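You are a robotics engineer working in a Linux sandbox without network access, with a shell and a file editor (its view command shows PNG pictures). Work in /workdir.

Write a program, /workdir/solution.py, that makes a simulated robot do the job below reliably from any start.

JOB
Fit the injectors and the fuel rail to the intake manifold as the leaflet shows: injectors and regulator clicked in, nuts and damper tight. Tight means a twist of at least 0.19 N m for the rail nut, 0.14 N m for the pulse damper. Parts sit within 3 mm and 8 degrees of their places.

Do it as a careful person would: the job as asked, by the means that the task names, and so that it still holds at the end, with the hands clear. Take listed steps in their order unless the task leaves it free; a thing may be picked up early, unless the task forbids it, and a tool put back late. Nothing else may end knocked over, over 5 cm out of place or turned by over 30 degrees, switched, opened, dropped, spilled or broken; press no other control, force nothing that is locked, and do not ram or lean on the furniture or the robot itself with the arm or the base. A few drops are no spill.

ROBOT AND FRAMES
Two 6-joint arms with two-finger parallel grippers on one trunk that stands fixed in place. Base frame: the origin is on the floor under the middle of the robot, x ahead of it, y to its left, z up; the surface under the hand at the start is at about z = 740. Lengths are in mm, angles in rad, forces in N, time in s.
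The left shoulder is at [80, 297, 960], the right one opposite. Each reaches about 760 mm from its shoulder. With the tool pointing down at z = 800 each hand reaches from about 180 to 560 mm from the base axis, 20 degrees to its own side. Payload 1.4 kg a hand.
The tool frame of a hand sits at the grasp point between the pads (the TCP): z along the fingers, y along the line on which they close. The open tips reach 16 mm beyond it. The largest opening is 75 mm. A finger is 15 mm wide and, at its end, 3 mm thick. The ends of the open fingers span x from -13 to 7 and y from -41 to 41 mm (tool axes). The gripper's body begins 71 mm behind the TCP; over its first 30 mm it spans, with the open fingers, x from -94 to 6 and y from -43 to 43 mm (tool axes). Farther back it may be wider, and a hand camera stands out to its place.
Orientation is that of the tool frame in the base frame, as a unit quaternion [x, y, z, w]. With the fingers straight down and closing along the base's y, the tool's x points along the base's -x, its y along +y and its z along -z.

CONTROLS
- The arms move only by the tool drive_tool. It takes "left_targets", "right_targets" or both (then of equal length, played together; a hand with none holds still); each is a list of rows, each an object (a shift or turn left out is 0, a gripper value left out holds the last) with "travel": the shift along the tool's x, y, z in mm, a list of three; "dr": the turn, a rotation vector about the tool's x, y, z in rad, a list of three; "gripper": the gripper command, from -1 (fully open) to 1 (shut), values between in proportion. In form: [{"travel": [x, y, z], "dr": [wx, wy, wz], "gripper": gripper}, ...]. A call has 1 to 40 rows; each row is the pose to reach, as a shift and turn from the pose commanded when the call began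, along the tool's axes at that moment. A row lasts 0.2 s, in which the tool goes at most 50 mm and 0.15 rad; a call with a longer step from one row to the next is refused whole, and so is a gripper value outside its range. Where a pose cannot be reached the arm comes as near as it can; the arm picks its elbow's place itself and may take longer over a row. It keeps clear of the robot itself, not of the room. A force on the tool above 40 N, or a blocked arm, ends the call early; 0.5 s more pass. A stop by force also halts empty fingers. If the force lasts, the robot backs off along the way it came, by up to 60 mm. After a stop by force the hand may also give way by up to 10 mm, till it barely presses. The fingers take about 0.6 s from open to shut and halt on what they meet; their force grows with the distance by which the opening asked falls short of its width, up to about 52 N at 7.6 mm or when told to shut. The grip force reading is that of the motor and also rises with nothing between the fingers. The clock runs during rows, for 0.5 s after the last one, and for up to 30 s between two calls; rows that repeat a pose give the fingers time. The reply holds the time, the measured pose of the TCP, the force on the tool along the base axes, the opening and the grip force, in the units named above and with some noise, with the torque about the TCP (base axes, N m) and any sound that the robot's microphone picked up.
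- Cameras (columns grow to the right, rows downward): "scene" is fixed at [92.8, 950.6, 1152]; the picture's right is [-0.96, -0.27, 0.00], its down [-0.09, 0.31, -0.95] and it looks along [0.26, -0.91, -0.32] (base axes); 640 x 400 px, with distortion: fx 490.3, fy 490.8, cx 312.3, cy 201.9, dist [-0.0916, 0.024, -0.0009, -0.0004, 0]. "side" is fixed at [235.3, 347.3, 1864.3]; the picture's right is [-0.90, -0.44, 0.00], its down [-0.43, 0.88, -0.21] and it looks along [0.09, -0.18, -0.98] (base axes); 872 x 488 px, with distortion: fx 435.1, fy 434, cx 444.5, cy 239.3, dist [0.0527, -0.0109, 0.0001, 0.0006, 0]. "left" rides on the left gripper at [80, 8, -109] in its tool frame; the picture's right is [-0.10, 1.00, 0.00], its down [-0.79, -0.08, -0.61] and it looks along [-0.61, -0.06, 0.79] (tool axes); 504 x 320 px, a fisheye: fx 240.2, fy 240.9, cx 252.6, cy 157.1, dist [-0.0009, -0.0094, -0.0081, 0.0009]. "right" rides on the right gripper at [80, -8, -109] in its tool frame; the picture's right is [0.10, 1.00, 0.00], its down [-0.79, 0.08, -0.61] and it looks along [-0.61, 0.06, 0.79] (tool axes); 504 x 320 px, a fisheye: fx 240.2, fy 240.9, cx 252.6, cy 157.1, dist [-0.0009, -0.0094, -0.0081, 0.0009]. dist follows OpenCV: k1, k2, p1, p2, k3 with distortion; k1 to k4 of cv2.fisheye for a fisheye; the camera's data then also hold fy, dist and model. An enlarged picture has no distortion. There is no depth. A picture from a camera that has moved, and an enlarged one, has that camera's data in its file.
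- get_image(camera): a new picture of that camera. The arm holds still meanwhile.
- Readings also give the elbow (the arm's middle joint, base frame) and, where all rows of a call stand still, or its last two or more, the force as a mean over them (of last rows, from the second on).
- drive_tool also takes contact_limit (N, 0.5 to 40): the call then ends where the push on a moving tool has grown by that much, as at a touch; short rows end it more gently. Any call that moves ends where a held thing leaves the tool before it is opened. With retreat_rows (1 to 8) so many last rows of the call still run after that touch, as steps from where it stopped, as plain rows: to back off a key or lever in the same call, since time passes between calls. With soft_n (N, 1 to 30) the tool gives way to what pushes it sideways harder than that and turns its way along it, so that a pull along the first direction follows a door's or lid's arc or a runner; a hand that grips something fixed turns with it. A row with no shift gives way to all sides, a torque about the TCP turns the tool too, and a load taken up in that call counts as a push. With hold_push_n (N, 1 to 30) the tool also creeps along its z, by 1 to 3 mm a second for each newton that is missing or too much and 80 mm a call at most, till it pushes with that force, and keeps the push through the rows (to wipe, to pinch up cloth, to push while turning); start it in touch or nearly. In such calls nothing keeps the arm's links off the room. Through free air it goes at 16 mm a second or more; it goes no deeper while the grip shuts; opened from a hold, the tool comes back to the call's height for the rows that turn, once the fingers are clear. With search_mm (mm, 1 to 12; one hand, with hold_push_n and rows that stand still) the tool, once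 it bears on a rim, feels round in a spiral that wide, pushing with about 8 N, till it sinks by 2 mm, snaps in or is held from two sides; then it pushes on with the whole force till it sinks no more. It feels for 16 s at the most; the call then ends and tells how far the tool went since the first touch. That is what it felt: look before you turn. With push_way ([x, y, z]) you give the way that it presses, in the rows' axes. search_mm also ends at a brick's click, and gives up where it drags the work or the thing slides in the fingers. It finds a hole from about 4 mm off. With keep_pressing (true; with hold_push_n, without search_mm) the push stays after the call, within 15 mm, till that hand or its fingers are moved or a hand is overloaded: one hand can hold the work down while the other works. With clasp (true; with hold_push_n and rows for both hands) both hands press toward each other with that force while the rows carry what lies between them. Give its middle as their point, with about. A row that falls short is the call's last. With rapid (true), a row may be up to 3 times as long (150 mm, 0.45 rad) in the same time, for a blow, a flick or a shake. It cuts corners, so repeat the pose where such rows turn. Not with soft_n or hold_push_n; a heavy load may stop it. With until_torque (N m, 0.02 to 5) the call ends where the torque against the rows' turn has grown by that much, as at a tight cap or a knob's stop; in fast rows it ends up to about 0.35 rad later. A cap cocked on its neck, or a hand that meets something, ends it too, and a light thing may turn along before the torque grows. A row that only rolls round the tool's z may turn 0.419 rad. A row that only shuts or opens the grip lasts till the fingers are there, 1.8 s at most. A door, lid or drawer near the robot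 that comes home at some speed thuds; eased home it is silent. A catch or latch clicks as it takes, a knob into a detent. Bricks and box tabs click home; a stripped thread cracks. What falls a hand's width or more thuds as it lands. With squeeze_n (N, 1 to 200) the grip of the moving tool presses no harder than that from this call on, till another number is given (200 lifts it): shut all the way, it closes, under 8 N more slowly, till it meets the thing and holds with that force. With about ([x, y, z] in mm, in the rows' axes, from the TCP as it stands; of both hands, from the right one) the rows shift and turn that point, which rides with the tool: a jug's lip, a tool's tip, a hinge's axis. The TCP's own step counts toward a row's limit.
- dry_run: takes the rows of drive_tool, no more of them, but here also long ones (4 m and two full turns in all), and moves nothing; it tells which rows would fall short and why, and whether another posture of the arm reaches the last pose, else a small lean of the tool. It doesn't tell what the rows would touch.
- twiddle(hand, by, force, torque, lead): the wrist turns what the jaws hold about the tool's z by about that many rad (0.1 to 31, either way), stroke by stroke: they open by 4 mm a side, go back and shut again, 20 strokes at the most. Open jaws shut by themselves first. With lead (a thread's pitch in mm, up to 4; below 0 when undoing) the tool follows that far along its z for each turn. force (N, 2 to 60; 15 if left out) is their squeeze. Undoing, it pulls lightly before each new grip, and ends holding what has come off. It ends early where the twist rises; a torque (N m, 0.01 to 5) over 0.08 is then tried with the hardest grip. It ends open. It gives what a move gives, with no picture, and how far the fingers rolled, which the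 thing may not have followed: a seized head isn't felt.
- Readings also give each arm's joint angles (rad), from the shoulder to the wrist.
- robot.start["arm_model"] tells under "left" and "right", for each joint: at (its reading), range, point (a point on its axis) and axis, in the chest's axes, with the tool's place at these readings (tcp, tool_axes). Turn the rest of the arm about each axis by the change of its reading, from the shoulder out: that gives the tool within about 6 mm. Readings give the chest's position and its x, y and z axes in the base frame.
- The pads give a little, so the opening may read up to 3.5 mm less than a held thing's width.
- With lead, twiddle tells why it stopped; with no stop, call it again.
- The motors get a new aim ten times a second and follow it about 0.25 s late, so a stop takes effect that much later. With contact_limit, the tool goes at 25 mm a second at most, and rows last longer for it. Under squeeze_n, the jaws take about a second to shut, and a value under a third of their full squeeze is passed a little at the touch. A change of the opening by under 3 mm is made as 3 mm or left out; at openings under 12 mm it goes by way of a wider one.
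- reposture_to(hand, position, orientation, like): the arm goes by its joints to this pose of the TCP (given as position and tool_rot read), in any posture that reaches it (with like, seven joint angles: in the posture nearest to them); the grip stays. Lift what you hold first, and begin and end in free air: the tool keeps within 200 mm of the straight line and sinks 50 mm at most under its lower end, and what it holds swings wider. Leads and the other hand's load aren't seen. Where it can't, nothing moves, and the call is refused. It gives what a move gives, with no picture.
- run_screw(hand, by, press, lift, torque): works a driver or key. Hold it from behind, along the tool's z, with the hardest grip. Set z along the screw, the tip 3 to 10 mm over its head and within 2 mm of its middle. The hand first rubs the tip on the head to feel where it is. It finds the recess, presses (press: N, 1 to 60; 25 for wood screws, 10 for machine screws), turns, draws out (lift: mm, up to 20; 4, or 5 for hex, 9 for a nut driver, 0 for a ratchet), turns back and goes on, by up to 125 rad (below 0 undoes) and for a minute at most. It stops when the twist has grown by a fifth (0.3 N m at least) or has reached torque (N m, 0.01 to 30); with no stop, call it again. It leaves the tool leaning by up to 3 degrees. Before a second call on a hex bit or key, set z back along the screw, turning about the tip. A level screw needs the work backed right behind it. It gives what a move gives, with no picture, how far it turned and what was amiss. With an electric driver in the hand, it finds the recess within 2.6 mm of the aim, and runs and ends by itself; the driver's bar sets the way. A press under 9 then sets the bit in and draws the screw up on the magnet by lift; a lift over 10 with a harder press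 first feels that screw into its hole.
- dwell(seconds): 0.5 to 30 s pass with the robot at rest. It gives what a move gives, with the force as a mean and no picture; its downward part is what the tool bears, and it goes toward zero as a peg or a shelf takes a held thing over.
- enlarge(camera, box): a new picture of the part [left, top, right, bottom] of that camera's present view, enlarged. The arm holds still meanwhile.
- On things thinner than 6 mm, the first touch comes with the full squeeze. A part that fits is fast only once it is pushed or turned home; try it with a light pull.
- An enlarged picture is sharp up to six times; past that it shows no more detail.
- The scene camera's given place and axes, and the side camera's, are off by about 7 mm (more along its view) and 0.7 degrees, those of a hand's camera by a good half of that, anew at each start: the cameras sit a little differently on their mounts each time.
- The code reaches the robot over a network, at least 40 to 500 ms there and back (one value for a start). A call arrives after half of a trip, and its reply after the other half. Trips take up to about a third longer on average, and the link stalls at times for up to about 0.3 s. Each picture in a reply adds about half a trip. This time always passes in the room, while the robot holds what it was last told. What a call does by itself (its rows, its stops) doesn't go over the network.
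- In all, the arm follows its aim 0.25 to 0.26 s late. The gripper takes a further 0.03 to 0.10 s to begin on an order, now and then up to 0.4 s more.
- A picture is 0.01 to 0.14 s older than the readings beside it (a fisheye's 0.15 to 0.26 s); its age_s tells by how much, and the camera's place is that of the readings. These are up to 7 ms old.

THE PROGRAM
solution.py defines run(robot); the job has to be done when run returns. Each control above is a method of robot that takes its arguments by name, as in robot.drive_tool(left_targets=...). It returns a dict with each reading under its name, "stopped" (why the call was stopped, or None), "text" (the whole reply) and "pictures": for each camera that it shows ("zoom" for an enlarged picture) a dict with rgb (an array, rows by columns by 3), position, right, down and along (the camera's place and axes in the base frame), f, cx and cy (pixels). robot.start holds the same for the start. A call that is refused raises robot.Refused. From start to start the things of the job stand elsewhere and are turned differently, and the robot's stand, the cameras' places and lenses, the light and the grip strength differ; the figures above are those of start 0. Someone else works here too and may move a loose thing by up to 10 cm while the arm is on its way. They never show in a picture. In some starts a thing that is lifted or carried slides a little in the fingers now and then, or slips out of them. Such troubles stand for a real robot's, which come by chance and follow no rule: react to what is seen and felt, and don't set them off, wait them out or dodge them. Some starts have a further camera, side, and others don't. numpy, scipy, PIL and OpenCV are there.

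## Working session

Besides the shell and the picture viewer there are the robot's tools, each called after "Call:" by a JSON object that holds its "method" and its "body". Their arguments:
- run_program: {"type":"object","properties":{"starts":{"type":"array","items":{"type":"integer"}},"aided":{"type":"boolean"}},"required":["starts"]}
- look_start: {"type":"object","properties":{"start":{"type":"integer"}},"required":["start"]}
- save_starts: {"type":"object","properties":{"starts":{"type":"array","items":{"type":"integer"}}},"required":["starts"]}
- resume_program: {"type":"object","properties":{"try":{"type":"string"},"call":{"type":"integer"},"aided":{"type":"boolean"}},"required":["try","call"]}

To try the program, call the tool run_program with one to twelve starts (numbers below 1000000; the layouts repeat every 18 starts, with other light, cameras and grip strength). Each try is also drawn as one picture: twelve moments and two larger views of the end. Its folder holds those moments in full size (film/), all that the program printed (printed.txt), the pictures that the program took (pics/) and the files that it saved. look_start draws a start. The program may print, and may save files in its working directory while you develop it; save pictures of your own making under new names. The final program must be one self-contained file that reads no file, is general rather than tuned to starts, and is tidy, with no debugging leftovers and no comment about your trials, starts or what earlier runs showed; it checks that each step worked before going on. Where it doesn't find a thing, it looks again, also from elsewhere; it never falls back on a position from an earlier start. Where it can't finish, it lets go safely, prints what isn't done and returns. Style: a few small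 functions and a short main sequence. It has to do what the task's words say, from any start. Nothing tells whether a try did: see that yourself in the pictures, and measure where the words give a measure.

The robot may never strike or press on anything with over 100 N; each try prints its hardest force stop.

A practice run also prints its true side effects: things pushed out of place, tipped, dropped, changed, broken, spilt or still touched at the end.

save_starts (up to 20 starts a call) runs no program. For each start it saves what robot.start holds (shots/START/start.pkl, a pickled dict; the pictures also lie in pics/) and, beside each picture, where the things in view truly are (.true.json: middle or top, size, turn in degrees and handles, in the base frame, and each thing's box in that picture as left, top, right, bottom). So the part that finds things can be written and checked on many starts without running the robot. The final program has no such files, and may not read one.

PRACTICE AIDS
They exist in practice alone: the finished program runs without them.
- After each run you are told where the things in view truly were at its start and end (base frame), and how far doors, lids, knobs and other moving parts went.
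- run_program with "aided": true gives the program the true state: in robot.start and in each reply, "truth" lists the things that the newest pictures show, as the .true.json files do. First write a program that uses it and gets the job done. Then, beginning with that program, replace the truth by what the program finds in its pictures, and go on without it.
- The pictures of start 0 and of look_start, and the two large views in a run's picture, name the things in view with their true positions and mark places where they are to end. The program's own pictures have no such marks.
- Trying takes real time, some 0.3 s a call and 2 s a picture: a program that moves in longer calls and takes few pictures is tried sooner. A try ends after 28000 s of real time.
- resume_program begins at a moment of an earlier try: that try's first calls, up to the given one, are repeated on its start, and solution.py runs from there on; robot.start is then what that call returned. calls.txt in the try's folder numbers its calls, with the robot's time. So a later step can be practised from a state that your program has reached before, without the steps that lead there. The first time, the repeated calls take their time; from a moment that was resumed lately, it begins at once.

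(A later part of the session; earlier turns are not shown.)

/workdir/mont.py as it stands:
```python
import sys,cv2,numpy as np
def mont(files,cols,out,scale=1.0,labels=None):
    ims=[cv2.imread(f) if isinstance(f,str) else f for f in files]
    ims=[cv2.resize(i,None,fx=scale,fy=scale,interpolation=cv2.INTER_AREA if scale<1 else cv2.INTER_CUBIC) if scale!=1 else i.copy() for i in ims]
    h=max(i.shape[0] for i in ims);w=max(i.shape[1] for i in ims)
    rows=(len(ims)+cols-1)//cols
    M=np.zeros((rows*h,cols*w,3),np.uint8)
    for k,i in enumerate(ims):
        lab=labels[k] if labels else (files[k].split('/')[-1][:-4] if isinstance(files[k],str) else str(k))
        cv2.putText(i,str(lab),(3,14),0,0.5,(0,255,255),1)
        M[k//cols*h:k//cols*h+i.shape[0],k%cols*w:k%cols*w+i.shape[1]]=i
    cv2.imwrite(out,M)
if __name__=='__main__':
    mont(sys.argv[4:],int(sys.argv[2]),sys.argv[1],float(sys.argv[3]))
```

```bash
cd /workdir; cat src/l_job.py src/m_main.py; cat dev/trace.py dev/full.py dev/tail_common.py
```

```text
# ---------------------------------------------------------------- the job

class Step:
    """A step of the leaflet: a kind of part and its seats on the manifold or the rail.

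    The part enters its seat at a height over it, must be within some mm there and goes in to a depth, under a push.
    Then it may have to be pressed till it clicks, or be screwed down a length of thread to a torque.
    """

    def __init__(self, kind, host, seats, entry, within, depth=2.5, push=0.0, clicks=False, thread=0.0, torque=0.0):
        self.kind, self.host, self.seats, self.entry, self.within, self.depth = kind, host, seats, entry, within, depth
        self.push, self.clicks, self.thread, self.torque = push, clicks, thread, torque
        self.lead = 0.8 * within * (kind is not RAIL)

    def open_seats(self, bench):
        host = bench.all(self.host)[0].at
        seats = pose(apply(host, self.seats[:, :3, 3]), self.seats[:, :3, :3])
        taken = [thing.at[:2, 3] for thing in bench.all(self.kind) if thing.fitted]
        return seats[[all(norm(seat[:2, 3] - place) > 10 for place in taken) for seat in seats]]


STEPS = [Step(SEAL, MANIFOLD, pose(PORTS + Z * PORT_FLOOR), 4.5, 0.6, push=4),
         Step(INJECTOR, MANIFOLD, pose(PORTS + Z * 36), 19.5, 1.0, push=6, clicks=True),
         Step(SPACER, MANIFOLD, pose(STUDS + Z * BOSS_TOP), 51, 0.8, push=4),
         Step(RAIL, MANIFOLD, pose([Z * 102.7]), 17.5, 0.8, 10.5),
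         Step(NUT, MANIFOLD, pose(STUDS + Z * 137.8), 10.2, 0.6, 8.4, thread=7.4, torque=0.19),
         Step(REGULATOR, RAIL, upright([SOCKET + Z * 36.2], -np.pi / 2), 8.8, 0.7, push=9, clicks=True),
         Step(DAMPER, RAIL, pose([NIPPLE + Z * 37.8]), 9.2, 0.6, 7.4, thread=4.2, torque=0.14)]


def enter(arm, step, seat, host):
    """Lowers the held part into its seat, or starts it on its thread. Returns the seat as it has been measured.

    A soft wrist gives way under a push and lets the part slide from under it, so the part starts on the wrist's side.
    """
    thing, tried = arm.load, []
    wrist = apply(seat @ inverse(thing.hold), -TCP - 35 * Z) - seat[:3, 3]
    inward = wrist * [1, 1, 0] / max(norm(wrist[:2]), 0.4 * wrist[2])
    for along, across in ((1, 0), (2, 0), (1, 1), (1, -1), (0, 0)):
        aside = step.lead * (along * inward + across * np.cross(Z, unit(inward)))
        seat = line_up(arm, seat, step.entry, step.within, host, aside, tried)
        if lower(arm, step, seat) and (not step.thread or start_thread(arm)):
            return seat
        arm.push(1)
        arm.jaws(0, thing.kind.squeeze)
        arm.slide(shifted(arm.at, Z * (step.entry + 10 - rise(thing, seat))), 0.4)
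    raise Trouble(f"the {step.kind.name} does not go into its seat")


def lower(arm, step, seat):
    """Pushes the held part down, and harder only once it is in; tells whether it has gone all the way.

    The rail goes on in a soft grip, as a firm one would lever the injectors out of their clicks.
    """
    thing, force = arm.load, 3 if step.kind is RAIL else 4
    if step.kind is RAIL:
        arm.jaws(0, 5)
    arm.push(force, (rise(thing, seat) - step.depth + 3) / force + 1)
    for _ in range(3 if step.push else 0):
        before = rise(thing, seat)
        if before > step.depth and slide_of(thing, seat) > 2.5:
            break
        arm.press(feet(thing.kind, thing.at).mean(0), step.push)
        arm.push(3, max(rise(thing, seat), 3) / 3)
        if not step.depth < rise(thing, seat) < before - 1.5:
            break
    return rise(thing, seat) < step.depth and slide_of(thing, seat) < 4.5


def start_thread(arm):
    """Turns the held part by a sixth under a light push; tells whether it then holds against a light pull."""
    thing = arm.load
    swing(arm, thing, inverse(upright(thing.at[:3, 3], yaw_of(thing.at))) @ arm.at, SIXTH, 0.1,
          hold_push_n=4, push_way=(-arm.at[2, :3]).tolist())
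    height = thing.at[2, 3]
    arm.push(-3, 3)
    return thing.at[2, 3] - height < 9


def click_in(arm):
    for force in (23, 30, 33):
        if not arm.clicked():
            arm.press(arm.load.at[:3, 3], force)
    if not arm.clicked():
        raise Trouble(f"the {arm.load.kind.name} does not click in")


def rise(thing, seat):
    return (feet(thing.kind, thing.at) - feet(thing.kind, seat))[:, 2].mean()


def slide_of(thing, seat):
    return norm((feet(thing.kind, thing.at) - feet(thing.kind, seat)).mean(0)[:2])


def is_seated(arm, thing):
    """Looks with both hands' cameras whether a part that the arm has let go sits in its seat."""
    thing.rest, tried = thing.seat, []
    marks, size = marks_on(thing, thing.seat)
    for attempt in range(3):
        slack = (0.1 + 0.1 * attempt) * min(1, 30 / thing.shape.reach)
        views = [view for one in watch(arm, marks.mean(0), thing, tried) for view in pictures(one, marks, size)]
        if measure(views, thing, [2, 2, 3, slack, slack, slack / 2], 0.6) > 0.38:
            off = feet(thing.kind, thing.at) - feet(thing.kind, thing.seat)
            return norm(off, axis=1).max() < 2.6 and angle(thing.at[:3, 2], thing.seat[:3, 2]) < 0.1
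    raise Lost(thing)


def press_flat(arm, thing):
    """Presses with both fingertips on a ring that sits askew, a little toward its high side."""
    up = thing.at[:3, 2] * np.sign(thing.at[2, 2])
    point = thing.middle + up * thing.shape.middle[2] - 3 * unit(up * [1, 1, 0])
    tips = apply(arm.at, [[-5, 0, 15.5], [7, 0, 15.5]])
    lowest = tips[0] + (tips[1] - tips[0]) * np.clip(0.5 + (tips[0, 2] - tips[1, 2]) / 3, 0, 1)
    arm.jaws(13)
    arm.slide(shifted(arm.at, point + 4 * Z - lowest), 0.5, 0.8)
    arm.push(3, 2)
    arm.press(point, 9)
    arm.push(1)
    arm.slide(arm.at @ pose(-Z * BACK), 0.6)
    arm.jaws(40)


def insert(bench, step):
    """Fetches a part, puts it into its seat or onto its thread, and lets go. Returns the arm and the part."""
    loose = [thing for thing in bench.all(step.kind) if not thing.fitted]
    seats = shifted(step.open_seats(bench), Z * step.thread)
    arm, seat = fetch(bench, loose, seats, step.entry - step.thread, SIXTH * bool(step.thread))
    thing = arm.load
    note_pops(bench)
    thing.seat = enter(arm, step, shifted(seat, -Z * step.thread), bench.all(step.host)[0])
    thing.sunk, thing.caught = step.entry, bool(step.thread)
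    if step.clicks:
        click_in(arm)
    ease_off(arm)
    let_go(arm, arm.width, upright(thing.seat[:3, 3] + Z * step.thread, yaw_of(thing.at)) if step.thread else None)
    return arm, thing


def fit_part(bench, step):
    """Fits one part and checks that it sits."""
    begun = [(None, thing) for thing in bench.all(step.kind) if thing.caught and not thing.fitted]
    arm, thing = begun[0] if begun else insert(bench, step)
    if step.thread:
        arm = screw_down(bench, thing, step.torque)
    for _ in range(3):
        thing.fitted = is_seated(arm, thing) or step.clicks
        if thing.fitted or step.kind is not SEAL or slide_of(thing, thing.seat) > 5:
            break
        park(arm.other)
        press_flat(arm, thing)
    if not thing.fitted:
        raise Trouble(f"the {step.kind.name} does not sit in its place")
    if step.kind is INJECTOR:
        thing.rest = upright(thing.seat[:3, 3], yaw_of(thing.at))


def note_pops(bench):
    """A pop tells that the part nearest to the hand has come out of its click: it has to be fitted again."""
    covered = any(rail.fitted for rail in bench.all(RAIL))
    for arm in bench.arms:
        clicked = [thing for thing in bench.all(REGULATOR if covered else INJECTOR) if thing.sunk]
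        for (sound, place), (following, _) in itertools.pairwise(arm.sounds + [(None, None)]):
            if sound == "pop" and following != "snap" and clicked:
                nearest = min(clicked, key=lambda thing: norm(thing.middle - place))
                nearest.fitted &= bool(norm(nearest.middle - place) > 120)
        arm.sounds.clear()


def put_away(bench, arm):
    """Lays what the hand holds on a free part of the table."""
    thing = arm.load
    places = apply(bench.manifold.at, grid(range(-160, 100, 30), range(-420, 421, 30), [0]))
    turnings = pose(rot=turns(Z, np.arange(12) * np.pi / 6) @ thing.at[:3, :3])
    turnings[:, :3, 3] = -apply(turnings, [thing.shape.middle])[:, 0]
    turnings[:, 2, 3] += 12 - apply(turnings, thing.kind.skin)[..., 2].min(1)
    poses = (pose(places)[:, None] @ turnings).reshape(-1, 4, 4)
    tools = poses @ inverse(thing.hold)
    cost = effort(arm, thing, tools, round(arm.gap), LIFT) + np.abs(poses[:, 1, 3]) / 200
    room = clearance(apply(poses[cost < NEVER], thing.kind.skin), 0.0, obstacles(arm, other=False), 40, -np.inf)
    cost[cost < NEVER] += np.where(room > 3, 60 / np.maximum(room, 3), NEVER)
    if cost.min() == NEVER:
        raise Trouble(f"there is no room to lay the {thing.kind.name} down")
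    park(arm.other)
    move(arm, tools[cost.argmin()])
    arm.push(3, 6)
    ease_off(arm)
    let_go(arm, arm.gap)


def recover(bench, trouble):
    """Frees the hands after a trouble. A thing that is lost is forgotten, but for where it was seen last."""
    lost = trouble.thing if isinstance(trouble, Lost) else None
    for arm in sorted(bench.arms, key=lambda arm: bool(arm.load)):
        arm.rest()
        if arm.load and arm.gap < 3:
            lost, arm.load.rest, arm.load.arm, arm.load = arm.load, arm.load.at, None, None
        if norm(arm.at[:3, 3] - home(arm)[:3, 3]) > 30:
            arm.mishaps.append(arm.at)
            with contextlib.suppress(Trouble):
                lift(arm) if arm.load and arm.load.arm is arm else let_go(arm, arm.gap - SLACK * (not arm.shut))
    if lost and lost.arm:
        put_away(bench, lost.arm)
    if lost in bench.things and not lost.fitted and not lost.caught:
        bench.things.remove(lost)
        bench.last_seen[lost.kind] = lost.middle


def steps_left(bench):
    note_pops(bench)
    return [step for step in STEPS if sum(thing.fitted for thing in bench.all(step.kind)) < len(step.seats)]


def carry_out(bench, step):
    """Fits the next part of a step, once the hands are free for it and all such parts are known."""
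    for arm in bench.arms:
        if arm.load and arm.load.kind is not step.kind:
            put_away(bench, arm)
    if step.kind in bench.last_seen or all(thing.fitted for thing in bench.all(step.kind)):
        look_for(bench, step.kind, bench.last_seen.pop(step.kind, None))
    fit_part(bench, step)


def work(bench):
    """Goes through the steps, and goes on after a trouble till there are too many of them in a row."""
    troubles = []
    for _ in range(60):
        try:
            if troubles:
                recover(bench, troubles[-1])
            if not steps_left(bench):
                return
            carry_out(bench, steps_left(bench)[0])
            troubles.clear()
        except Trouble as trouble:
            print(f"Trouble: {trouble}.")
            troubles.append(trouble)
            if len(troubles) > 8:
                return


def clear_hands(bench):
    for arm in bench.arms:
        with contextlib.suppress(Trouble, arm.robot.Refused):
            if arm.load:
                put_away(bench, arm)
            park(arm)


def run(robot):
    bench = Bench(robot)
    try:
        survey(bench)
        work(bench)
    except (Trouble, robot.Refused) as trouble:
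        print(f"Stopped: {trouble}.")
    clear_hands(bench)
    left = ", ".join(step.kind.name for step in steps_left(bench))
    print(f"Not done: {left}." if left else "All parts are fitted.")
B=[None];VW=[None]
def st(arm,tag=''):
    b=B[0];t=arm.load
    log('   ',tag,arm.side[0],'F',arm.force,'gap',arm.gap,('load '+rel(b,t.at)) if t else apply(inverse(b.manifold.at),apply(arm.at,PINCH)).round(1))
def tru(name):
    log('    truth',name,[(t['centre'],t['yaw'],t['tilt']) for t in (B[0].arms[0].robot.truth or []) if t['name']==name])
def _ref(r,views,thing,*a,**k): VW[0]=(r[0],views)
traced('refine',_ref)
PRE=[None]
def _look(r,arm,thing,doubt):
    log('  look',arm.side,thing.kind.name,f'{VW[0][0]:.2f}','moved',(thing.middle-PRE[0]).round(1),rel(B[0],thing.at));snap(VW[0][1][-1],'look',[thing])
traced('look',_look,lambda arm,thing,d:PRE.__setitem__(0,thing.middle))
def _hold(r,arm):
    d=difference(PRE[0],arm.load.hold)*DEG;log('  hold',arm.side,f'{r or 0:.2f}',d.round(1),'gap',arm.gap);[snap(v,f'hold{i}') for i,v in enumerate(VW[0][1])]
traced('check_hold',_hold,lambda arm:PRE.__setitem__(0,arm.load.hold))
def _m0(views,thing=None,*a): PRE[0]=({v.arm:v.arm.at for v in views},thing and thing.hold,time.time());dump(views,thing)
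def _m1(r,views,thing=None,*a):
    log('  measure',f'{r:.2f} {time.time()-PRE[0][2]:.1f}s',*[f'{a.side[0]}{(a.at[:3,3]-t[:3,3]).round(1)}' for a,t in PRE[0][0].items()],*([f'hold{(difference(PRE[0][1],thing.hold)*DEG).round(1)}'] if thing and thing.arm else []),rel(B[0],thing.at) if thing else '')
    [snap(v,f'm{i}') for i,v in enumerate(views) if v.model!='fisheye' or r<.5]
def dump(views,thing):
    os.makedirs('kv',exist_ok=True);save(B[0],'m','kv')
    pickle.dump((thing and B[0].things.index(thing),[dict(side=v.arm.side,rgb=cv2.imencode('.jpg',v.rgb,[cv2.IMWRITE_JPEG_QUALITY,97,cv2.IMWRITE_JPEG_SAMPLING_FACTOR,cv2.IMWRITE_JPEG_SAMPLING_FACTOR_444])[1],d={k:x for k,x in v.__dict__.items() if k not in('rgb','smooth','arm','hand')}) for v in views]),open(f'kv/{Counted.n:04d}_v.pkl','wb'))
traced('measure',_m1,_m0)
def _gr(arm,thing,g,w):
    g=inverse(thing.kind.spine)@g;log('grip',arm.side,thing.kind.name,f'h{apply(g,PINCH)[2]:.0f} t{np.arccos(-g[2,2]):.2f}',rel(B[0],thing.at))
traced('grip',lambda r,arm,*a:st(arm,'gripped'),_gr)
def still(arm,n=3,**o):
    r=arm.robot.drive_tool(**{arm.side+'_targets':[{}]*n},**o);arm.note(r);return r
def way(arm): return (-arm.at[2,:3]).tolist()
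_run=run
def run(robot):
    robot=Counted(robot);bench=B[0]=restore(robot,BLOB) if 'BLOB' in globals() else Bench(robot)
    try: body(bench)
    except Exception: log(traceback.format_exc());print(traceback.format_exc()[-300:])
    save(bench,'end')
def see(arm,t,size=70):
    measure([v for a in (arm,arm.other) for v in pictures(a,apply(t.at,STUDS+Z*20) if t.kind is RAIL else [t.middle],size)],t)
TN={SEAL:'injector seal',INJECTOR:'fuel injector',SPACER:'rail spacer',RAIL:'fuel rail',NUT:'rail nut',REGULATOR:'pressure regulator',DAMPER:'pulse damper'}
def near(t):
    c=[x for x in (B[0].arms[0].robot.truth or []) if x['name']==TN[t.kind]]
    if not c: return ''
    x=min(c,key=lambda x:norm(x['centre']-t.middle));return f"true {x['centre']} {x['yaw']} {x['tilt']}"
_follow=Arm.follow
def follow_(arm,*a,**k):
    try: _follow(arm,*a,**k)
    finally:
        if norm(arm.force)>13: st(arm,'FORCE')
Arm.follow=follow_
_push=Arm.push
def push_(arm,f,*a,**k):
    r=_push(arm,f,*a,**k)
    if f!=1: st(arm,f'push{f} {k or ""}')
    return r
Arm.push=push_
_press=Arm.press
def press_(arm,p,f):
    r=_press(arm,p,f);st(arm,f'press{f}');return r
Arm.press=press_
traced('swing',lambda r,arm,t,g,by,*a,**k:by>0 and log('    swing',f'{by:.2f}',bool(r),apply(inverse(B[0].manifold.at),apply(arm.at,PINCH)).round(1),'Mz',arm.moment[2],'gap',arm.gap,f'z {t.at[2,3]-740:.1f}',near(t)))
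traced('tighten',lambda r,arm,t,tq,room:log('    tighten',r,f'{tq:.2f} {room:.2f}',arm.moment[2],arm.gap,near(t)))
traced('best_strokes',lambda r,arm,*a:log('  strokes',arm.side,f'{r[0]:.2f}',len(r)>1 and (f't{np.arccos(-r[1][2,2]):.2f}',np.round(r[2:],2))))
traced('is_seated',lambda r,e,t:log('  seated',r,near(t)))
traced('fit_part',lambda r,b,s:(save(b,s.kind.name),log('FITTED',s.kind.name,f'{b.arms[0].robot.t:.0f}s',usage())))
def _insp(r,bench,kind,place):
    log('inspect',kind.name,place.round(),f'{r[0]:.2f}',r[1] is not None and rel(bench,r[1]))
    if r[1] is not None: snap(LAST[0],f'insp_{kind.name}_{r[0]:.2f}',[Thing(kind,r[1])])
LAST=[None]
traced('close_view',lambda r,*a:r and LAST.__setitem__(0,r))
traced('inspect',_insp)
traced('find_large',lambda r,v,k:log('large',k.name,f'{r[0]:.2f}',r[1] is not None and rel(B[0],r[1])))
traced('find_leaflet',lambda r,v,k:log('large leaflet',f'{r[0]:.2f}',r[1] is not None and rel(B[0],r[1])))
def _sv(r,b):
    log('SURVEY',{k.name:len(b.all(k)) for k in [*PARTS,*LARGE] if len(b.all(k))!=PARTS.get(k,1)},b.manifold.at[:3,3],usage());save(b,'survey')
traced('survey',_sv)
def _rc(b,t): log('TROUBLE',t,''.join(f' <{f.name}' for f in traceback.extract_tb(t.__traceback__)[::-1] if f.name!='g'));save(b,'trouble')
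traced('recover',lambda r,*a:log('recovered',r),_rc)
traced('look_for',lambda *a:0,lambda b,k,n=None:log('LOOK_FOR',k.name,n))
traced('put_away',lambda *a:0,lambda b,a:log('PUT_AWAY',a.side))
traced('set_down',lambda *a:0,lambda a,p:log('SET_DOWN',a.side,rel(B[0],p)))
traced('press_flat',lambda *a:0,lambda a,p:log('PRESS_FLAT',a.side))
traced('twist_of',lambda r,*a:abs(r)>.05 and log('  TWIST',r))
traced('start_thread',lambda r,a:log('  thread',r,near(a.load)))
traced('line_up',lambda r,arm,*a:save(B[0],'lined'))
def body(b):
    try:
        if 'BLOB' not in globals(): survey(b)
        work(b)
    except Trouble as t: log('GAVE UP',t);print('GAVE UP',t)
    clear_hands(b);log('LEFT',[s.kind.name for s in steps_left(b)])


# ================================================================ DEV ONLY
import pickle, time, traceback, base64, os
np.set_printoptions(suppress=True, precision=2, linewidth=190)
LOG = open("log.txt", "a")
T0 = time.time()
DEG = np.array([1, 1, 1, 57.3, 57.3, 57.3])
cv2.setNumThreads(1)
try:
    import ctypes,re as _re
        _l=ctypes.CDLL(_p)
        for _n in ('openblas_set_num_threads','scipy_openblas_set_num_threads64_','scipy_openblas_set_num_threads','openblas_set_num_threads64_'):
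            if hasattr(_l,_n): getattr(_l,_n)(1)
except Exception: pass
import resource
def usage(): return f'cpu {time.process_time():.0f}s mem {resource.getrusage(resource.RUSAGE_SELF).ru_maxrss//1024}M'
class Counted:
    n = 0
    def __init__(self, robot): self.robot, self.start, self.Refused, self.t, self.truth, self.pics = robot, robot.start, robot.Refused, 0, robot.start.get('truth'), 0
    def __getattr__(self, name):
        def call(**k):
            Counted.n += 1
            r = getattr(self.robot, name)(**k)
            self.t = r.get('time_s', self.t); self.last = r
            if r.get('truth'): self.truth = r['truth']
            txt = r.get('text', '')
            if r.get('stopped') or 'sound' in txt or 'heard' in txt or 'click' in txt or 'thud' in txt or 'crack' in txt:
                log('   !!', name, r.get('stopped'), {a: b for a, b in r.items() if a.startswith('sound')}, [l for l in txt.split('\n') if not l.startswith(('left', 'right', 'chest', 'time'))][:4])
            return r
        return call
def log(*a):
    print(f"[{Counted.n:4d} {time.time()-T0:5.0f}]", *a, file=LOG, flush=True)
def truth(reply, name):
    return [t for t in (reply.get("truth") or []) if t["name"] == name]
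KINDS = {k.name: k for k in list(globals().values()) if isinstance(k, Kind)}
def save(bench, tag, where='st'):
    arms = [{k: v for k, v in a.__dict__.items() if k not in ('robot', 'things', 'other', 'load', 'reply', 'whole')} for a in bench.arms]
    lens = [{k: v for k, v in a.whole.__dict__.items() if k in ('model', 'dist', 'focal', 'centre', 'size')} for a in bench.arms]
    things = [dict({k: v for k, v in t.__dict__.items() if k not in ('shape',)}, kind=t.kind.name, arm=t.arm and t.arm.side) for t in bench.things]
    os.makedirs(where, exist_ok=True)
    pickle.dump((Counted.n, arms, lens, things), open(f'{where}/{Counted.n:04d}_{tag}.pkl', 'wb'))
def restore(robot, blob):
    n, arms, lens, things = pickle.loads(blob); Counted.n = n
    b = Bench.__new__(Bench); b.things, b.views, b.arms, b.last_seen = [], [], [], {}
    for d, l in zip(arms, lens):
        a = Arm.__new__(Arm); a.__dict__.update(d); a.robot, a.things, a.load = robot, b.things, None; a.mishaps=d.get('mishaps',[]);a.sounds=d.get('sounds',[]);a.shut=d.get('shut',False)
        if len(a.error)>18: a.wander=a.error[18:];a.error=a.error[:18];a.doubt=a.doubt[:18,:18]
        a.whole = View.__new__(View); a.whole.__dict__.update(l); b.arms.append(a)
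    b.arms[0].other, b.arms[1].other = b.arms[::-1]
    for d in things:
        t = Thing(KINDS[d['kind']], d['rest']); t.__dict__.update(d, kind=t.kind, arm=d['arm'] and b.arms[d['arm'] == 'right'])
        if t.arm: t.arm.load = t
        if t.seat is None and t.fitted: t.seat=t.rest
        b.things.append(t)
    b.manifold = b.things[0]
    if robot: [a.note(robot.start) for a in b.arms]
    return b
def draw(view, items, col=(0, 255, 255), step=1.0):
    im = view.rgb[..., ::-1].copy()
    for shape, T, screens in items:
        o = Outline(view, shape, inverse(view.at) @ T, screens, step)
        for x, y in o.origin.round().astype(int): im[y, x] = col
    return im
def snap(view, tag, things=None):
    os.makedirs('ov', exist_ok=True)
    ts = view.arm.things if things is None else things
    im = draw(view, [(t.shape, t.at, screens_for(view, t)) for t in ts] + [(view.hand[0][0], view.at @ view.hand[0][1], [])], step=1.0 if view.model != 'fisheye' else 3)
    cv2.imwrite(f'ov/{Counted.n:04d}_{tag.replace(" ", "_")}.jpg', im, [cv2.IMWRITE_JPEG_QUALITY, 92])
def rel(bench, at):
    d = inverse(bench.manifold.at) @ at
    return f'{d[:3,3].round(1)} z{d[:3,2].round(2)} x{d[:3,0].round(2)}'
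def traced(name, after, before=None):
    f = globals()[name]
    def g(*a, **k):
        if before: before(*a, **k)
        try: r = f(*a, **k)
        except Trouble as e:
            if name in ('look', 'check_hold'): after(None, *a, **k)
            raise
        after(r, *a, **k); return r
    globals()[name] = g
```

```bash
cd /workdir; grep -n -E "SURVEY|TROUBLE|FITTED|LOOK_FOR|PUT_AWAY|SET_DOWN|PRESS_FLAT|!!" runs/043_start22/log.txt | cut -c1-190 | head -70
```

```text
28:[ 130   186] SURVEY {} [464.25 -52.94 740.  ] cpu 49s mem 398M
47:[ 247   297] FITTED seal 452s cpu 63s mem 442M
67:[ 374   405] FITTED seal 640s cpu 75s mem 504M
81:[ 439   460] PRESS_FLAT left
86:[ 456   472] FITTED seal 783s cpu 82s mem 540M
102:[ 541   542] FITTED seal 918s cpu 91s mem 626M
119:[ 614   609]    !! drive_tool None {} ['heard: snap']
123:[ 626   617] FITTED injector 1077s cpu 101s mem 626M
126:[ 632   625] TROUBLE the injector is not where it was  <look <grip <pick_up <fetch <insert <fit_part <carry_out <work
128:[ 636   626] LOOK_FOR injector [535.86 389.18 752.88]
146:[ 718   709]    !! drive_tool None {} ['heard: snap']
150:[ 729   721] FITTED injector 1271s cpu 120s mem 626M
160:[ 770   827] TROUBLE the right hand did not get the injector  <grip <hand_over <fetch <insert <fit_part <carry_out <work
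175:[ 848  2544]    !! drive_tool None {} ['heard: snap']
179:[ 859  2559] FITTED injector 1595s cpu 371s mem 626M
190:[ 901  2602] TROUBLE the right hand did not get the injector  <grip <hand_over <fetch <insert <fit_part <carry_out <work
196:[ 924  2623] TROUBLE the right hand did not get the injector  <grip <hand_over <fetch <insert <fit_part <carry_out <work
202:[ 947  2644] TROUBLE the right hand did not get the injector  <grip <hand_over <fetch <insert <fit_part <carry_out <work
208:[ 971  2664] TROUBLE the right hand did not get the injector  <grip <hand_over <fetch <insert <fit_part <carry_out <work
214:[ 993  2684] TROUBLE the right hand did not get the injector  <grip <hand_over <fetch <insert <fit_part <carry_out <work
220:[1017  2705] TROUBLE the right hand did not get the injector  <grip <hand_over <fetch <insert <fit_part <carry_out <work
226:[1039  2725] TROUBLE the right hand did not get the injector  <grip <hand_over <fetch <insert <fit_part <carry_out <work
243:[1135  2831]    !! drive_tool None {} ['heard: snap']
247:[1146  2841] FITTED injector 2094s cpu 396s mem 628M
260:[1197  2901] FITTED spacer 2203s cpu 401s mem 629M
274:[1261  2975] FITTED spacer 2333s cpu 409s mem 712M
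288:[1354  3097] TROUBLE the rail is not where it was  <is_seated <fit_part <carry_out <work
290:[1360  3102] LOOK_FOR rail [478.95 -52.94 866.2 ]
291:[1361  3103] TROUBLE the left arm falls short  <follow <follow_ <move <park <look_for <carry_out <work
293:[1367  3106] LOOK_FOR rail None
296:[1399  3142] TROUBLE the rail cannot be brought to its place as it lies  <fetch <insert <fit_part <carry_out <work
298:[1403  3145] LOOK_FOR rail [510.35  -0.09 833.62]
301:[1411  3155] TROUBLE the rail cannot be brought to its place as it lies  <fetch <insert <fit_part <carry_out <work
303:[1415  3158] LOOK_FOR rail [589.73 -27.11 792.98]
307:[1425  3174] TROUBLE the rail is not where it was  <look <grip <pick_up <fetch <insert <fit_part <carry_out <work
309:[1429  3178] LOOK_FOR rail [504.09  61.08 785.77]
310:[1430  3181]    !! drive_tool None {} ['heard: pop, pop']
313:[1437  3192]    !! drive_tool stopped in row 15 (right hand): the force on the tool passed its limit at 45 N (the readings are from after the stop); the commanded pose is now the measure
314:[1437  3192] TROUBLE the right arm was stopped on its way  <follow <follow_ <move <grip <pick_up <fetch <insert <fit_part <carry_out <work
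317:[1443  3198]    !! drive_tool stopped in row 4 (right hand): the force on the tool passed its limit at 41 N (the readings are from after the stop); the commanded pose is now the measured
318:[1443  3198] TROUBLE the right arm was stopped on its way  <follow <follow_ <move <grip <pick_up <fetch <insert <fit_part <carry_out <work
319:[1444  3199]    !! dwell None {} ['heard: snap', 'stops so far: 2, the hardest at 45 N']
323:[1453  3209]    !! drive_tool None {} ['heard: pop, pop', 'stops so far: 2, the hardest at 45 N']
325:[1453  3209] TROUBLE the right arm was stopped on its way  <follow <follow_ <slide <grip <pick_up <fetch <insert <fit_part <carry_out <work
326:[1457  3216]    !! drive_tool None {} ['heard: snap', 'stops so far: 2, the hardest at 45 N']
330:[1462  3221]    !! drive_tool None {} ['heard: pop', 'stops so far: 2, the hardest at 45 N']
```

```bash
cd /workdir; sed -n 151,200p runs/043_start22/log.txt | cut -c1-200; sed -n 226,245p runs/043_start22/log.txt | cut -c1-200; sed -n 275,305p runs/043_start22/log.txt | cut -c1-220; ls runs/043_start22/ov | awk -F_ '$1>750 && $1<775'
```

```text
[ 731   737] grip left injector h27 t2.10 [-60.5 442.5  10. ] z[0.63 0.78 0.01] x[ 0.77 -0.63  0.07]
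[ 736   745]   look left injector 0.59 moved [-3.2  1.8  2.6] [-63.6 444.3  12.1] z[0.63 0.78 0.02] x[ 0.78 -0.63  0.06]
[ 741   753]   look left injector 0.52 moved [-1.9  0.1  1.5] [-65.4 444.3  13.9] z[0.62 0.78 0.02] x[ 0.78 -0.62  0.09]
[ 746   763]     gripped l F [2.6 0.  0. ] gap 15.4 [-49.  465.3  14.5]
[ 749   769]   hold left 0.51 [-0.   0.2  0.9 -0.4  0.   0.6] gap 15.4
[ 753   785]   hold left 0.47 [ 0.  -0.   0.1 -0.2  0.2  0.3] gap 15.4
[ 753   785] grip right injector h72 t0.60 [-55.9 135.6 303.3] z[ 0.27 -0.95  0.13] x[-0.   -0.13 -0.99]
[ 757   797]   look right injector 0.58 moved [ 3.1  0.1 -4.4] [-52.7 135.7 299. ] z[ 0.27 -0.95  0.13] x[ 0.01 -0.13 -0.99]
[ 762   805]   look right injector 0.60 moved [-1.   0.7  0.7] [-53.2 136.2 298.9] z[ 0.26 -0.95  0.15] x[-0.   -0.15 -0.99]
[ 770   827] TROUBLE the right hand did not get the injector  <grip <hand_over <fetch <insert <fit_part <carry_out <work
[ 775   842] recovered None
[ 778   860]   hold left 0.54 [ 0.1  0.1  0.4 -0.4 -0.6  0.4] gap 15.4
[ 778   861] grip right injector h72 t0.30 [-19.3 140.1 268.7] z[-0.55 -0.83  0.08] x[-0.22  0.05 -0.97]
[ 782   880]   look right injector 0.66 moved [-0.9  0.9 -4.6] [-20.7 141.1 263.4] z[-0.54 -0.83  0.1 ] x[-0.24  0.05 -0.97]
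[ 789   897]   look right injector 0.59 moved [ 1.4 -0.7  0.5] [-19.2 140.3 263.9] z[-0.55 -0.83  0.1 ] x[-0.25  0.05 -0.97]
[ 795   915]     gripped r F [ 0.3 -0.5  0.2] gap 9.8 [-58.6  80.3 270.6]
[ 801   947]   hold right 0.49 [ 0.1  1.2  0.2  1.1 -0.4 -0.7] gap 9.8
[ 810  1312]   measure 0.54 120.4s r[-1.2  0.7 -1.7] l[-1.   0.7 -0.3] hold[ 0.5 -0.3  0.6 -0.5 -0.3  2.4] [ 0.9 45.5 64.5] z[ 0.01 -0.    1.  ] x[ 1.    0.04 -0.01]
[ 821  1618]   measure 0.56 56.3s r[ 0.2 -0.5 -0.6] l[-0.2 -0.5 -0.3] hold[ 0.2  0.3  0.5  0.3 -0.  -2.4] [ 0.7 43.1 59.5] z[0. 0. 1.] x[ 1.   -0.04 -0.  ]
[ 832  2515]   measure 0.55 1.0s r[ 0.8 -1.1  0.2] l[-0.  -0.  -0.1] hold[-0.   0.3 -0.4  0.5 -0.  -0.6] [ 0.8 44.6 56.8] z[ 0.   -0.01  1.  ] x[ 1.   -0.01 -0.  ]
[ 843  2529]   measure 0.55 1.0s r[-0.3  0.7  0.3] l[-0.1  0.1  0.2] hold[-0.1 -0.2 -0.1 -0.3 -0.  -0. ] [ 0.3 44.8 58.9] z[0.   0.01 1.  ] x[ 1. -0. -0.]
[ 845  2538]     push4  r F [-3.6 -1.6  3.4] gap 9.8 load [ 0.5 41.5 36.5] z[-0.02  0.01  1.  ] x[ 1.   -0.01  0.02]
[ 846  2540]     press6 r F [-3.7 -2.8  2.8] gap 9.8 load [ 0.2 41.7 36.6] z[-0.02  0.02  1.  ] x[ 1.   -0.01  0.02]
[ 847  2541]     push3  r F [-2.4 -2.7  2.5] gap 9.8 load [ 0.1 42.  36.4] z[-0.02  0.02  1.  ] x[ 1.   -0.01  0.02]
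[ 848  2544]    !! drive_tool None {} ['heard: snap']
[ 848  2544]     press23 r F [0.4 2.6 4.9] gap 9.8 load [-0.3 42.2 35.4] z[-0.02  0.01  1.  ] x[ 1.   -0.01  0.02]
[ 859  2558]   measure 0.59 5.3s r[ 1.  -0.4  0.5] l[-0.5  0.9 -0.5] [-0.8 44.6 36.2] z[ 0.01 -0.02  1.  ] x[ 1.   -0.09 -0.02]
[ 859  2559]   seated True true [466.0, -5.0, 816.0] -94.0 0
[ 859  2559] FITTED injector 1595s cpu 371s mem 626M
[ 861  2566] grip left injector h27 t1.80 [-165.3  325.1    9. ] z[-0.02 -1.    0.03] x[-1.    0.02  0.05]
[ 866  2570]   look left injector 0.57 moved [-4.3  1.9 -0.7] [-170.2  326.9    8.5] z[-0.01 -1.    0.03] x[-1.    0.01  0.09]
[ 871  2574]   look left injector 0.61 moved [-0.5 -0.9 -0.3] [-170.7  326.     8.1] z[-0.01 -1.    0.04] x[-0.99  0.01  0.1 ]
[ 873  2575]     FORCE l F [-0.7  6.9 11.8] gap 30.2 [-169.6  300.     9.6]
[ 875  2576]     gripped l F [-1.9 -0.4  3.3] gap 15.7 [-169.2  299.4    9.6]
[ 878  2579]   hold left 0.65 [-0.8 -0.9  0.9 -1.   1.   0.3] gap 15.7
[ 882  2585]   hold left 0.64 [ 0.4 -0.3  0.  -1.5 -0.5  1.9] gap 15.7
[ 882  2585] grip right injector h72 t0.60 [-55.6 134.6 301.6] z[ 0.29 -0.95  0.13] x[ 0.02 -0.13 -0.99]
[ 886  2590]   look right injector 0.57 moved [ 2.4  1.1 -3.7] [-52.6 135.4 296.9] z[ 0.28 -0.95  0.16] x[ 0.   -0.16 -0.99]
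[ 893  2596]   look right injector 0.59 moved [-0.4 -0.2  0.2] [-53.  135.1 296.7] z[ 0.27 -0.95  0.16] x[-0.01 -0.17 -0.98]
[ 901  2602] TROUBLE the right hand did not get the injector  <grip <hand_over <fetch <insert <fit_part <carry_out <work
[ 906  2606] recovered None
[ 909  2610]   hold left 0.64 [ 0.2  0.1  0.   0.2 -0.4  0.7] gap 15.7
[ 909  2610] grip right injector h72 t0.60 [-55.6 135.3 305.6] z[ 0.27 -0.95  0.14] x[ 0.   -0.14 -0.99]
[ 913  2613]   look right injector 0.57 moved [ 0.9  0.2 -3.9] [-54.4 135.3 300.9] z[ 0.26 -0.95  0.16] x[-0.03 -0.17 -0.98]
[ 918  2618]   look right injector 0.61 moved [-0.5  0.3  0.3] [-54.9 135.4 300.7] z[ 0.25 -0.95  0.17] x[-0.04 -0.19 -0.98]
[ 924  2623] TROUBLE the right hand did not get the injector  <grip <hand_over <fetch <insert <fit_part <carry_out <work
[ 929  2627] recovered None
[ 932  2632]   hold left 0.65 [ 0.1 -0.1 -0.  -0.1 -0.1  0.4] gap 15.7
[ 932  2632] grip right injector h72 t0.60 [-56.3 135.4 302.1] z[ 0.27 -0.95  0.14] x[-0.01 -0.15 -0.99]
[ 936  2635]   look right injector 0.59 moved [ 0.8  1.8 -3.6] [-55.4 136.9 297.9] z[ 0.26 -0.95  0.16] x[-0.05 -0.17 -0.98]
[1039  2725] TROUBLE the right hand did not get the injector  <grip <hand_over <fetch <insert <fit_part <carry_out <work
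[1044  2728] recovered None
[1047  2732]   hold left 0.65 [-0.  -0.1  0.  -0.3  0.   0.5] gap 15.7
[1047  2732] grip right injector h72 t0.60 [-56.2 135.2 304.3] z[ 0.28 -0.95  0.13] x[-0.01 -0.14 -0.99]
[1051  2735]   look right injector 0.58 moved [ 0.8  1.5 -4.5] [-55.4 136.5 299.4] z[ 0.27 -0.95  0.14] x[-0.07 -0.16 -0.98]
[1058  2741]   look right injector 0.59 moved [ 1.8 -1.6 -0.4] [-54.1 134.7 299. ] z[ 0.28 -0.95  0.14] x[-0.09 -0.17 -0.98]
[1064  2746]     gripped r F [3.8 1.2 0.5] gap 9.8 [-33.9  65.3 308.5]
[1070  2753]   hold right 0.57 [-3.  -3.3 -2.6 -2.3  1.9 -0.1] gap 9.8
[1078  2763]   measure 0.57 0.9s r[-0.3 -1.  -0.6] l[ 0.   0.6 -1.1] hold[-0.2 -0.3  1.   1.  -1.1 -0.4] [ -1.2 130.3  65.3] z[-0.02 -0.01  1.  ] x[1.   0.   0.02]
[1089  2774]   measure 0.57 0.8s r[-1.3  1.  -0.3] l[-0.4 -0.1 -0.3] hold[ 0.  -0.2 -0.1 -0.1 -0.1  0.1] [ -1.5 132.1  57. ] z[0. 0. 1.] x[ 1.    0.01 -0.  ]
[1100  2786]   measure 0.57 1.0s r[ 0.9 -1.2  0.2] l[ 0.  -0.   0.2] hold[ 0.   0.  -0.1 -0.1  0.1 -0. ] [  1.8 132.3  59. ] z[-0. -0.  1.] x[ 1. -0.  0.]
[1108  2796]   measure 0.56 0.9s r[-0.6  0.5 -0. ] l[-0.1 -0.1 -0. ] hold[ 0.1  0.1  0.   0.  -0.1 -0.1] [  0.3 133.1  58.7] z[-0.   -0.01  1.  ] x[1. 0. 0.]
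[1119  2807]   measure 0.57 1.0s r[ 0.3  0.  -0.4] l[-0.  -0.2 -0.4] hold[-0.  -0.  -0.1 -0.1  0.1 -0. ] [  0.7 132.6  57.4] z[0. 0. 1.] x[ 1.  0. -0.]
[1130  2819]   measure 0.56 1.3s r[-0.6  0.6  0.5] l[ 0.2 -0.2  0.2] hold[ 0.1 -0.   0.1  0.  -0.2 -0.3] [  0.5 132.5  58.9] z[-0. -0.  1.] x[ 1. -0.  0.]
[1132  2826]     push4  r F [-0.2 -0.1  7.5] gap 9.8 load [ -0.9 133.6  36.3] z[-0.01 -0.01  1.  ] x[1.   0.   0.01]
[1133  2828]     press6 r F [-0.2 -0.4  7.8] gap 9.8 load [ -0.4 133.4  36.3] z[-0.01 -0.01  1.  ] x[ 1.   -0.    0.01]
[1134  2829]     push3  r F [-1.3  0.1  6. ] gap 9.8 load [  0.1 132.9  36.2] z[-0.01 -0.01  1.  ] x[ 1.   -0.    0.01]
[1135  2831]    !! drive_tool None {} ['heard: snap']
[1135  2831]     press23 r F [-6.5 -5.   3.5] gap 9.8 load [  0.4 132.5  35.2] z[-0.02 -0.02  1.  ] x[ 1.   -0.    0.02]
[1146  2840]   measure 0.63 0.9s r[ 0.4  0.7 -0.2] l[-0.1 -0.4 -0.7] [ -0.8 132.3  36.3] z[ 0.01 -0.    1.  ] x[ 1.   -0.02 -0.01]
[1262  2977] grip right rail h18 t2.10 [-107.2   17.6   13.6] z[-0.04  0.01  1.  ] x[ 1.   -0.04  0.04]
[1267  2981]   look right rail 0.64 moved [-0.7  0.6 -4.3] [-109.    18.6   10. ] z[ 0.01 -0.01  1.  ] x[ 1.   -0.04 -0.01]
[1275  2985]   look right rail 0.62 moved [-0.2  0.6  0.2] [-109.9   19.3   10.6] z[ 0.04 -0.01  1.  ] x[ 1.   -0.05 -0.04]
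[1278  2987]     gripped r F [-0.3 -2.9  0.1] gap 19.6 [-108.9   37.4   34.6]
[1282  2991]   hold right 0.67 [ 0.4 -2.4  1.1 -1.4 -0.6 -0.5] gap 19.6
[1291  3003]   measure 0.54 1.9s r[-0.4 -3.2 -0.3] l[-0.4 -0.1 -0.1] hold[-0.   2.4  0.4 -0.3 -0.   0.2] [ -0.8  -4.6 139.9] z[-0.01 -0.01  1.  ] x[ 1.   -0.01  0.01]
[1302  3016]   measure 0.55 1.2s r[-0.4  2.7  0.6] l[0.3 0.  0.1] hold[ 0.  -1.9 -0.5  0.5 -0.  -0.3] [  1.1   0.7 125.8] z[0. 0. 1.] x[ 1.  0. -0.]
[1313  3030]   measure 0.61 3.7s r[0.4 0.1 0.1] l[-0.1  0.  -0.1] hold[ 0.1 -0.3 -0.  -0.1 -0.2  0. ] [  2.    0.9 124.6] z[-0.  0.  1.] x[1. 0. 0.]
[1324  3043]   measure 0.59 1.1s r[ 0.1 -1.  -0.5] l[ 0.1  0.1 -0. ] hold[ 0.1  0.4  0.2  0.3  0.1 -0.2] [ -0.3  -0.4 121.1] z[0.01 0.   1.  ] x[ 1.   -0.   -0.01]
[1327  3051]     push3  r F [ 3.5 -0.1  2.8] gap 19.9 load [ -1.   -1.3 103. ] z[-0.01  0.    1.  ] x[1.   0.   0.01]
[1338  3065]   measure 0.31 4.9s r[0. 0. 0.] l[0. 0. 0.] [  0.    0.  102.7] z[0. 0. 1.] x[1. 0. 0.]
[1346  3081]   measure 0.32 5.7s r[0. 0. 0.] l[0. 0. 0.] [  0.    0.  102.7] z[0. 0. 1.] x[1. 0. 0.]
[1354  3097]   measure 0.32 5.1s r[0. 0. 0.] l[0. 0. 0.] [  0.    0.  102.7] z[0. 0. 1.] x[1. 0. 0.]
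[1354  3097] TROUBLE the rail is not where it was  <is_seated <fit_part <carry_out <work
[1360  3102] recovered None
[1360  3102] LOOK_FOR rail [478.95 -52.94 866.2 ]
[1361  3103] TROUBLE the left arm falls short  <follow <follow_ <move <park <look_for <carry_out <work
[1367  3106] recovered None
[1367  3106] LOOK_FOR rail None
[1383  3122] large rail 0.30 [ 59.  -41.3  57.2] z[0.18 0.   0.98] x[ 0.98 -0.07 -0.18]
[1399  3141] large rail 0.48 [39.6 52.5 66.7] z[-0.32  0.02  0.95] x[ 0.95 -0.01  0.32]
[1399  3142] TROUBLE the rail cannot be brought to its place as it lies  <fetch <insert <fit_part <carry_out <work
[1403  3145] recovered None
[1403  3145] LOOK_FOR rail [510.35  -0.09 833.62]
[1407  3149] large rail 0.00 False
[1411  3155] large rail 0.45 [106.4  23.9  33. ] z[ 0.22 -0.07  0.97] x[ 0.95  0.24 -0.2 ]
[1411  3155] TROUBLE the rail cannot be brought to its place as it lies  <fetch <insert <fit_part <carry_out <work
[1415  3158] recovered None
[1415  3158] LOOK_FOR rail [589.73 -27.11 792.98]
[1419  3167] large rail 0.56 [ 62.6 112.   30.1] z[-0.39  0.08  0.92] x[-0.92  0.01 -0.4 ]
[1420  3169] grip left rail h-18 t2.10 [ 62.6 112.   30.1] z[-0.39  0.08  0.92] x[-0.92  0.01 -0.4 ]
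0753_hold0.jpg
0757_look.jpg
0762_look.jpg
```

```bash
cd /workdir; ls runs/043_start22/ov | awk -F_ '($1>880 && $1<925) || ($1>1045 && $1<1075) || ($1>1322 && $1<1356)' | tr '\n' ' '; sed -n '893,902p' runs/043_start22/calls.txt | cut -c1-300; ls runs/043_start22 ; ls runs/043_start22/pics | head -3
```

```text
0882_hold0.jpg 0886_look.jpg 0893_look.jpg 0909_hold0.jpg 0913_look.jpg 0918_look.jpg 1047_hold0.jpg 1051_look.jpg 1058_look.jpg 1070_hold0.jpg 1324_m2.jpg 1324_m3.jpg 1338_m0.jpg 1338_m1.jpg 1338_m2.jpg 1338_m3.jpg 1346_m0.jpg 1346_m1.jpg 1346_m2.jpg 1346_m3.jpg 1354_m0.jpg 1354_m1.jpg 1354_m2.jpg 1354_m3.jpg 893 1671.9 s enlarge
894 1673.9 s drive_tool
895 1675.3 s drive_tool
896 1676.7 s drive_tool
897 1678.1 s drive_tool
898 1679.5 s drive_tool
899 1681.0 s drive_tool
900 1683.0 s drive_tool
901 1684.8 s drive_tool
902 1686.5 s dwell
calls.txt
film
film.png
kv
log.txt
ov
pics
printed.txt
solution.py
st
000_left.json
000_left.png
000_right.json
```

```bash
cd /workdir; R=runs/043_start22/ov; python3 mont.py /tmp/m.png 3 0.8 $R/0882_hold0.jpg $R/0886_look.jpg $R/0893_look.jpg $R/1047_hold0.jpg $R/1058_look.jpg $R/1070_hold0.jpg
```

```text
(no output)
```

View /tmp/m.png

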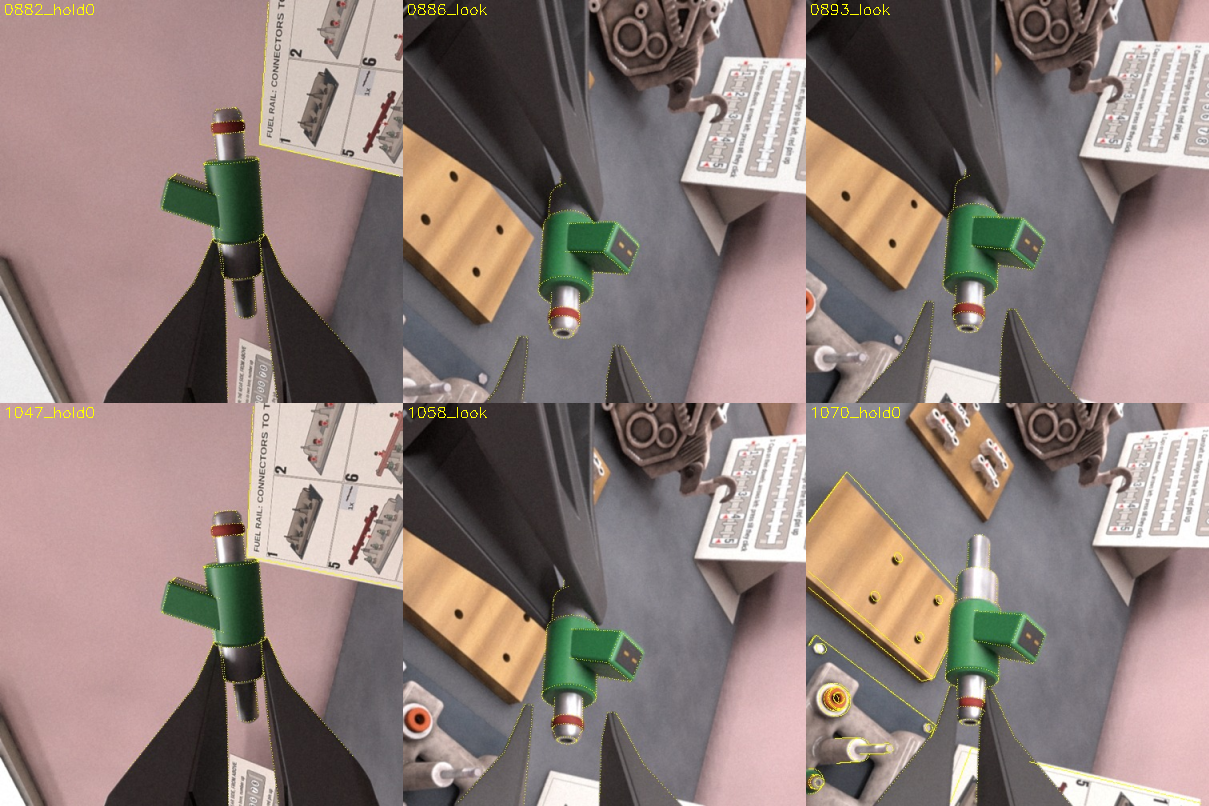

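```bash
cd /workdir; R=runs/043_start22/ov; python3 mont.py /tmp/m.png 4 0.75 $R/1324_m2.jpg $R/1324_m3.jpg $R/1338_m0.jpg $R/1338_m1.jpg $R/1338_m2.jpg $R/1338_m3.jpg $R/1346_m2.jpg $R/1354_m2.jpg; cat dev/lib.py; cat dev/m1.py
```

```text
import glob,pickle,sys,os,json
sys.path.insert(0,'/workdir')
from mont import mont
for f in sorted(glob.glob('/workdir/src/*.py')): exec(compile(open(f).read(),f,'exec'))
np.set_printoptions(suppress=True,precision=2,linewidth=170)
def draw(view,items,im=None,k=1,col=(0,255,255),step=1.0,screens=()):
    if im is None: im=cv2.resize(view.rgb[...,::-1],None,fx=k,fy=k,interpolation=cv2.INTER_CUBIC) if k!=1 else view.rgb[...,::-1].copy()
    for shape,T in items:
        o=Outline(view,shape,inverse(view.at)@T,[(s,inverse(view.at)@t) for s,t in screens],step)
        for p in (o.origin+.5)*k-.5:
            x,y=int(round(p[0])),int(round(p[1]))
            if 0<=y<im.shape[0] and 0<=x<im.shape[1]: im[y,x]=col
    return im
def tri(obs):
    A=np.zeros((3,3));b=np.zeros(3)
    for v,p in obs:
        r=v.rays([p])[0];M=np.eye(3)-np.outer(r,r);A+=M;b+=M@v.at[:3,3]
    x=np.linalg.solve(A,b)
    return x,[round(float(norm(v.project(x)-p)),1) for v,p in obs]
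class Bag: pass
def load_rec(path):
    rec,man,TR=pickle.load(open(path,'rb'));out=[]
    for r in rec:
        v=View.__new__(View);v.__dict__.update(r['d']);v.rgb=cv2.imdecode(r['rgb'],1)
        v.smooth=cv2.GaussianBlur(np.log(v.rgb.astype(np.float32)+12),(0,0),.8)
        v.tag=r['tag'];v.hand=[(fingers(round(r['gap'])),inverse(r['mount']))];v.arm=Bag();v.arm.side=r['side'];v.arm.things=[];v.arm.mount=r['mount'];v.arm.other=Bag();v.arm.other.at=r['other'];v.arm.other.gap=75
        out.append(v)
    return out,man,TR
def state(path):
    import glob as g
    src=open('/workdir/dev/tail_common.py').read().replace('open("log.txt", "a")','open("/tmp/log.txt","a")')
    if 'restore' not in globals(): exec(src,globals())
    return restore(None,open(sorted(g.glob(path))[-1],'rb').read())
def pic(path,arm):
    d=json.load(open(path.replace('.png','.json')));d['rgb']=cv2.imread(path)[...,::-1]
    view=View(d);arm.set_read(view.given@inverse(arm.given_mount))
    view.at,view.arm=arm.at@arm.mount,arm;view.hand=[(fingers(round(arm.gap)),inverse(arm.mount))]
    return view
def kv(run,n):
    b=state(f'{run}/kv/{n:04d}_m.pkl');i,vs=pickle.load(open(f'{run}/kv/{n:04d}_v.pkl','rb'));out=[]
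    for r in vs:
        v=View.__new__(View);v.__dict__.update(r['d']);v.rgb=cv2.imdecode(r['rgb'],1)
        v.smooth=cv2.GaussianBlur(np.log(v.rgb.astype(np.float32)+12),(0,0),.8)
        v.arm=b.arms[r['side']=='right'];v.hand=[(fingers(round(v.arm.gap)),inverse(v.arm.mount))];out.append(v)
    return b,(b.things[i] if i else None),out
def kvs(run): return sorted(int(os.path.basename(f)[:4]) for f in glob.glob(run+'/kv/*_v.pkl'))
import sys;sys.path.insert(0,'dev')
from lib import *
import lib,time
run=sys.argv[1]
for n in kvs(run):
    if len(sys.argv)>2 and not int(sys.argv[2])<=n<=int(sys.argv[3]): continue
    b,t,vs=kv(run,n)
    if not t: continue
    h=t.hold;t0=time.time()
    r=measure(vs,t,None if t.arm else [2,2,3,.1,.1,.05])
    print(n,t.kind.name,f'{r:.2f} {time.time()-t0:.1f}s',(difference(h,t.hold)*lib.DEG).round(1) if t.arm else '',lib.rel(b,t.at)[:45],f'tint {tint(vs,t,t.at):.2f}')
```

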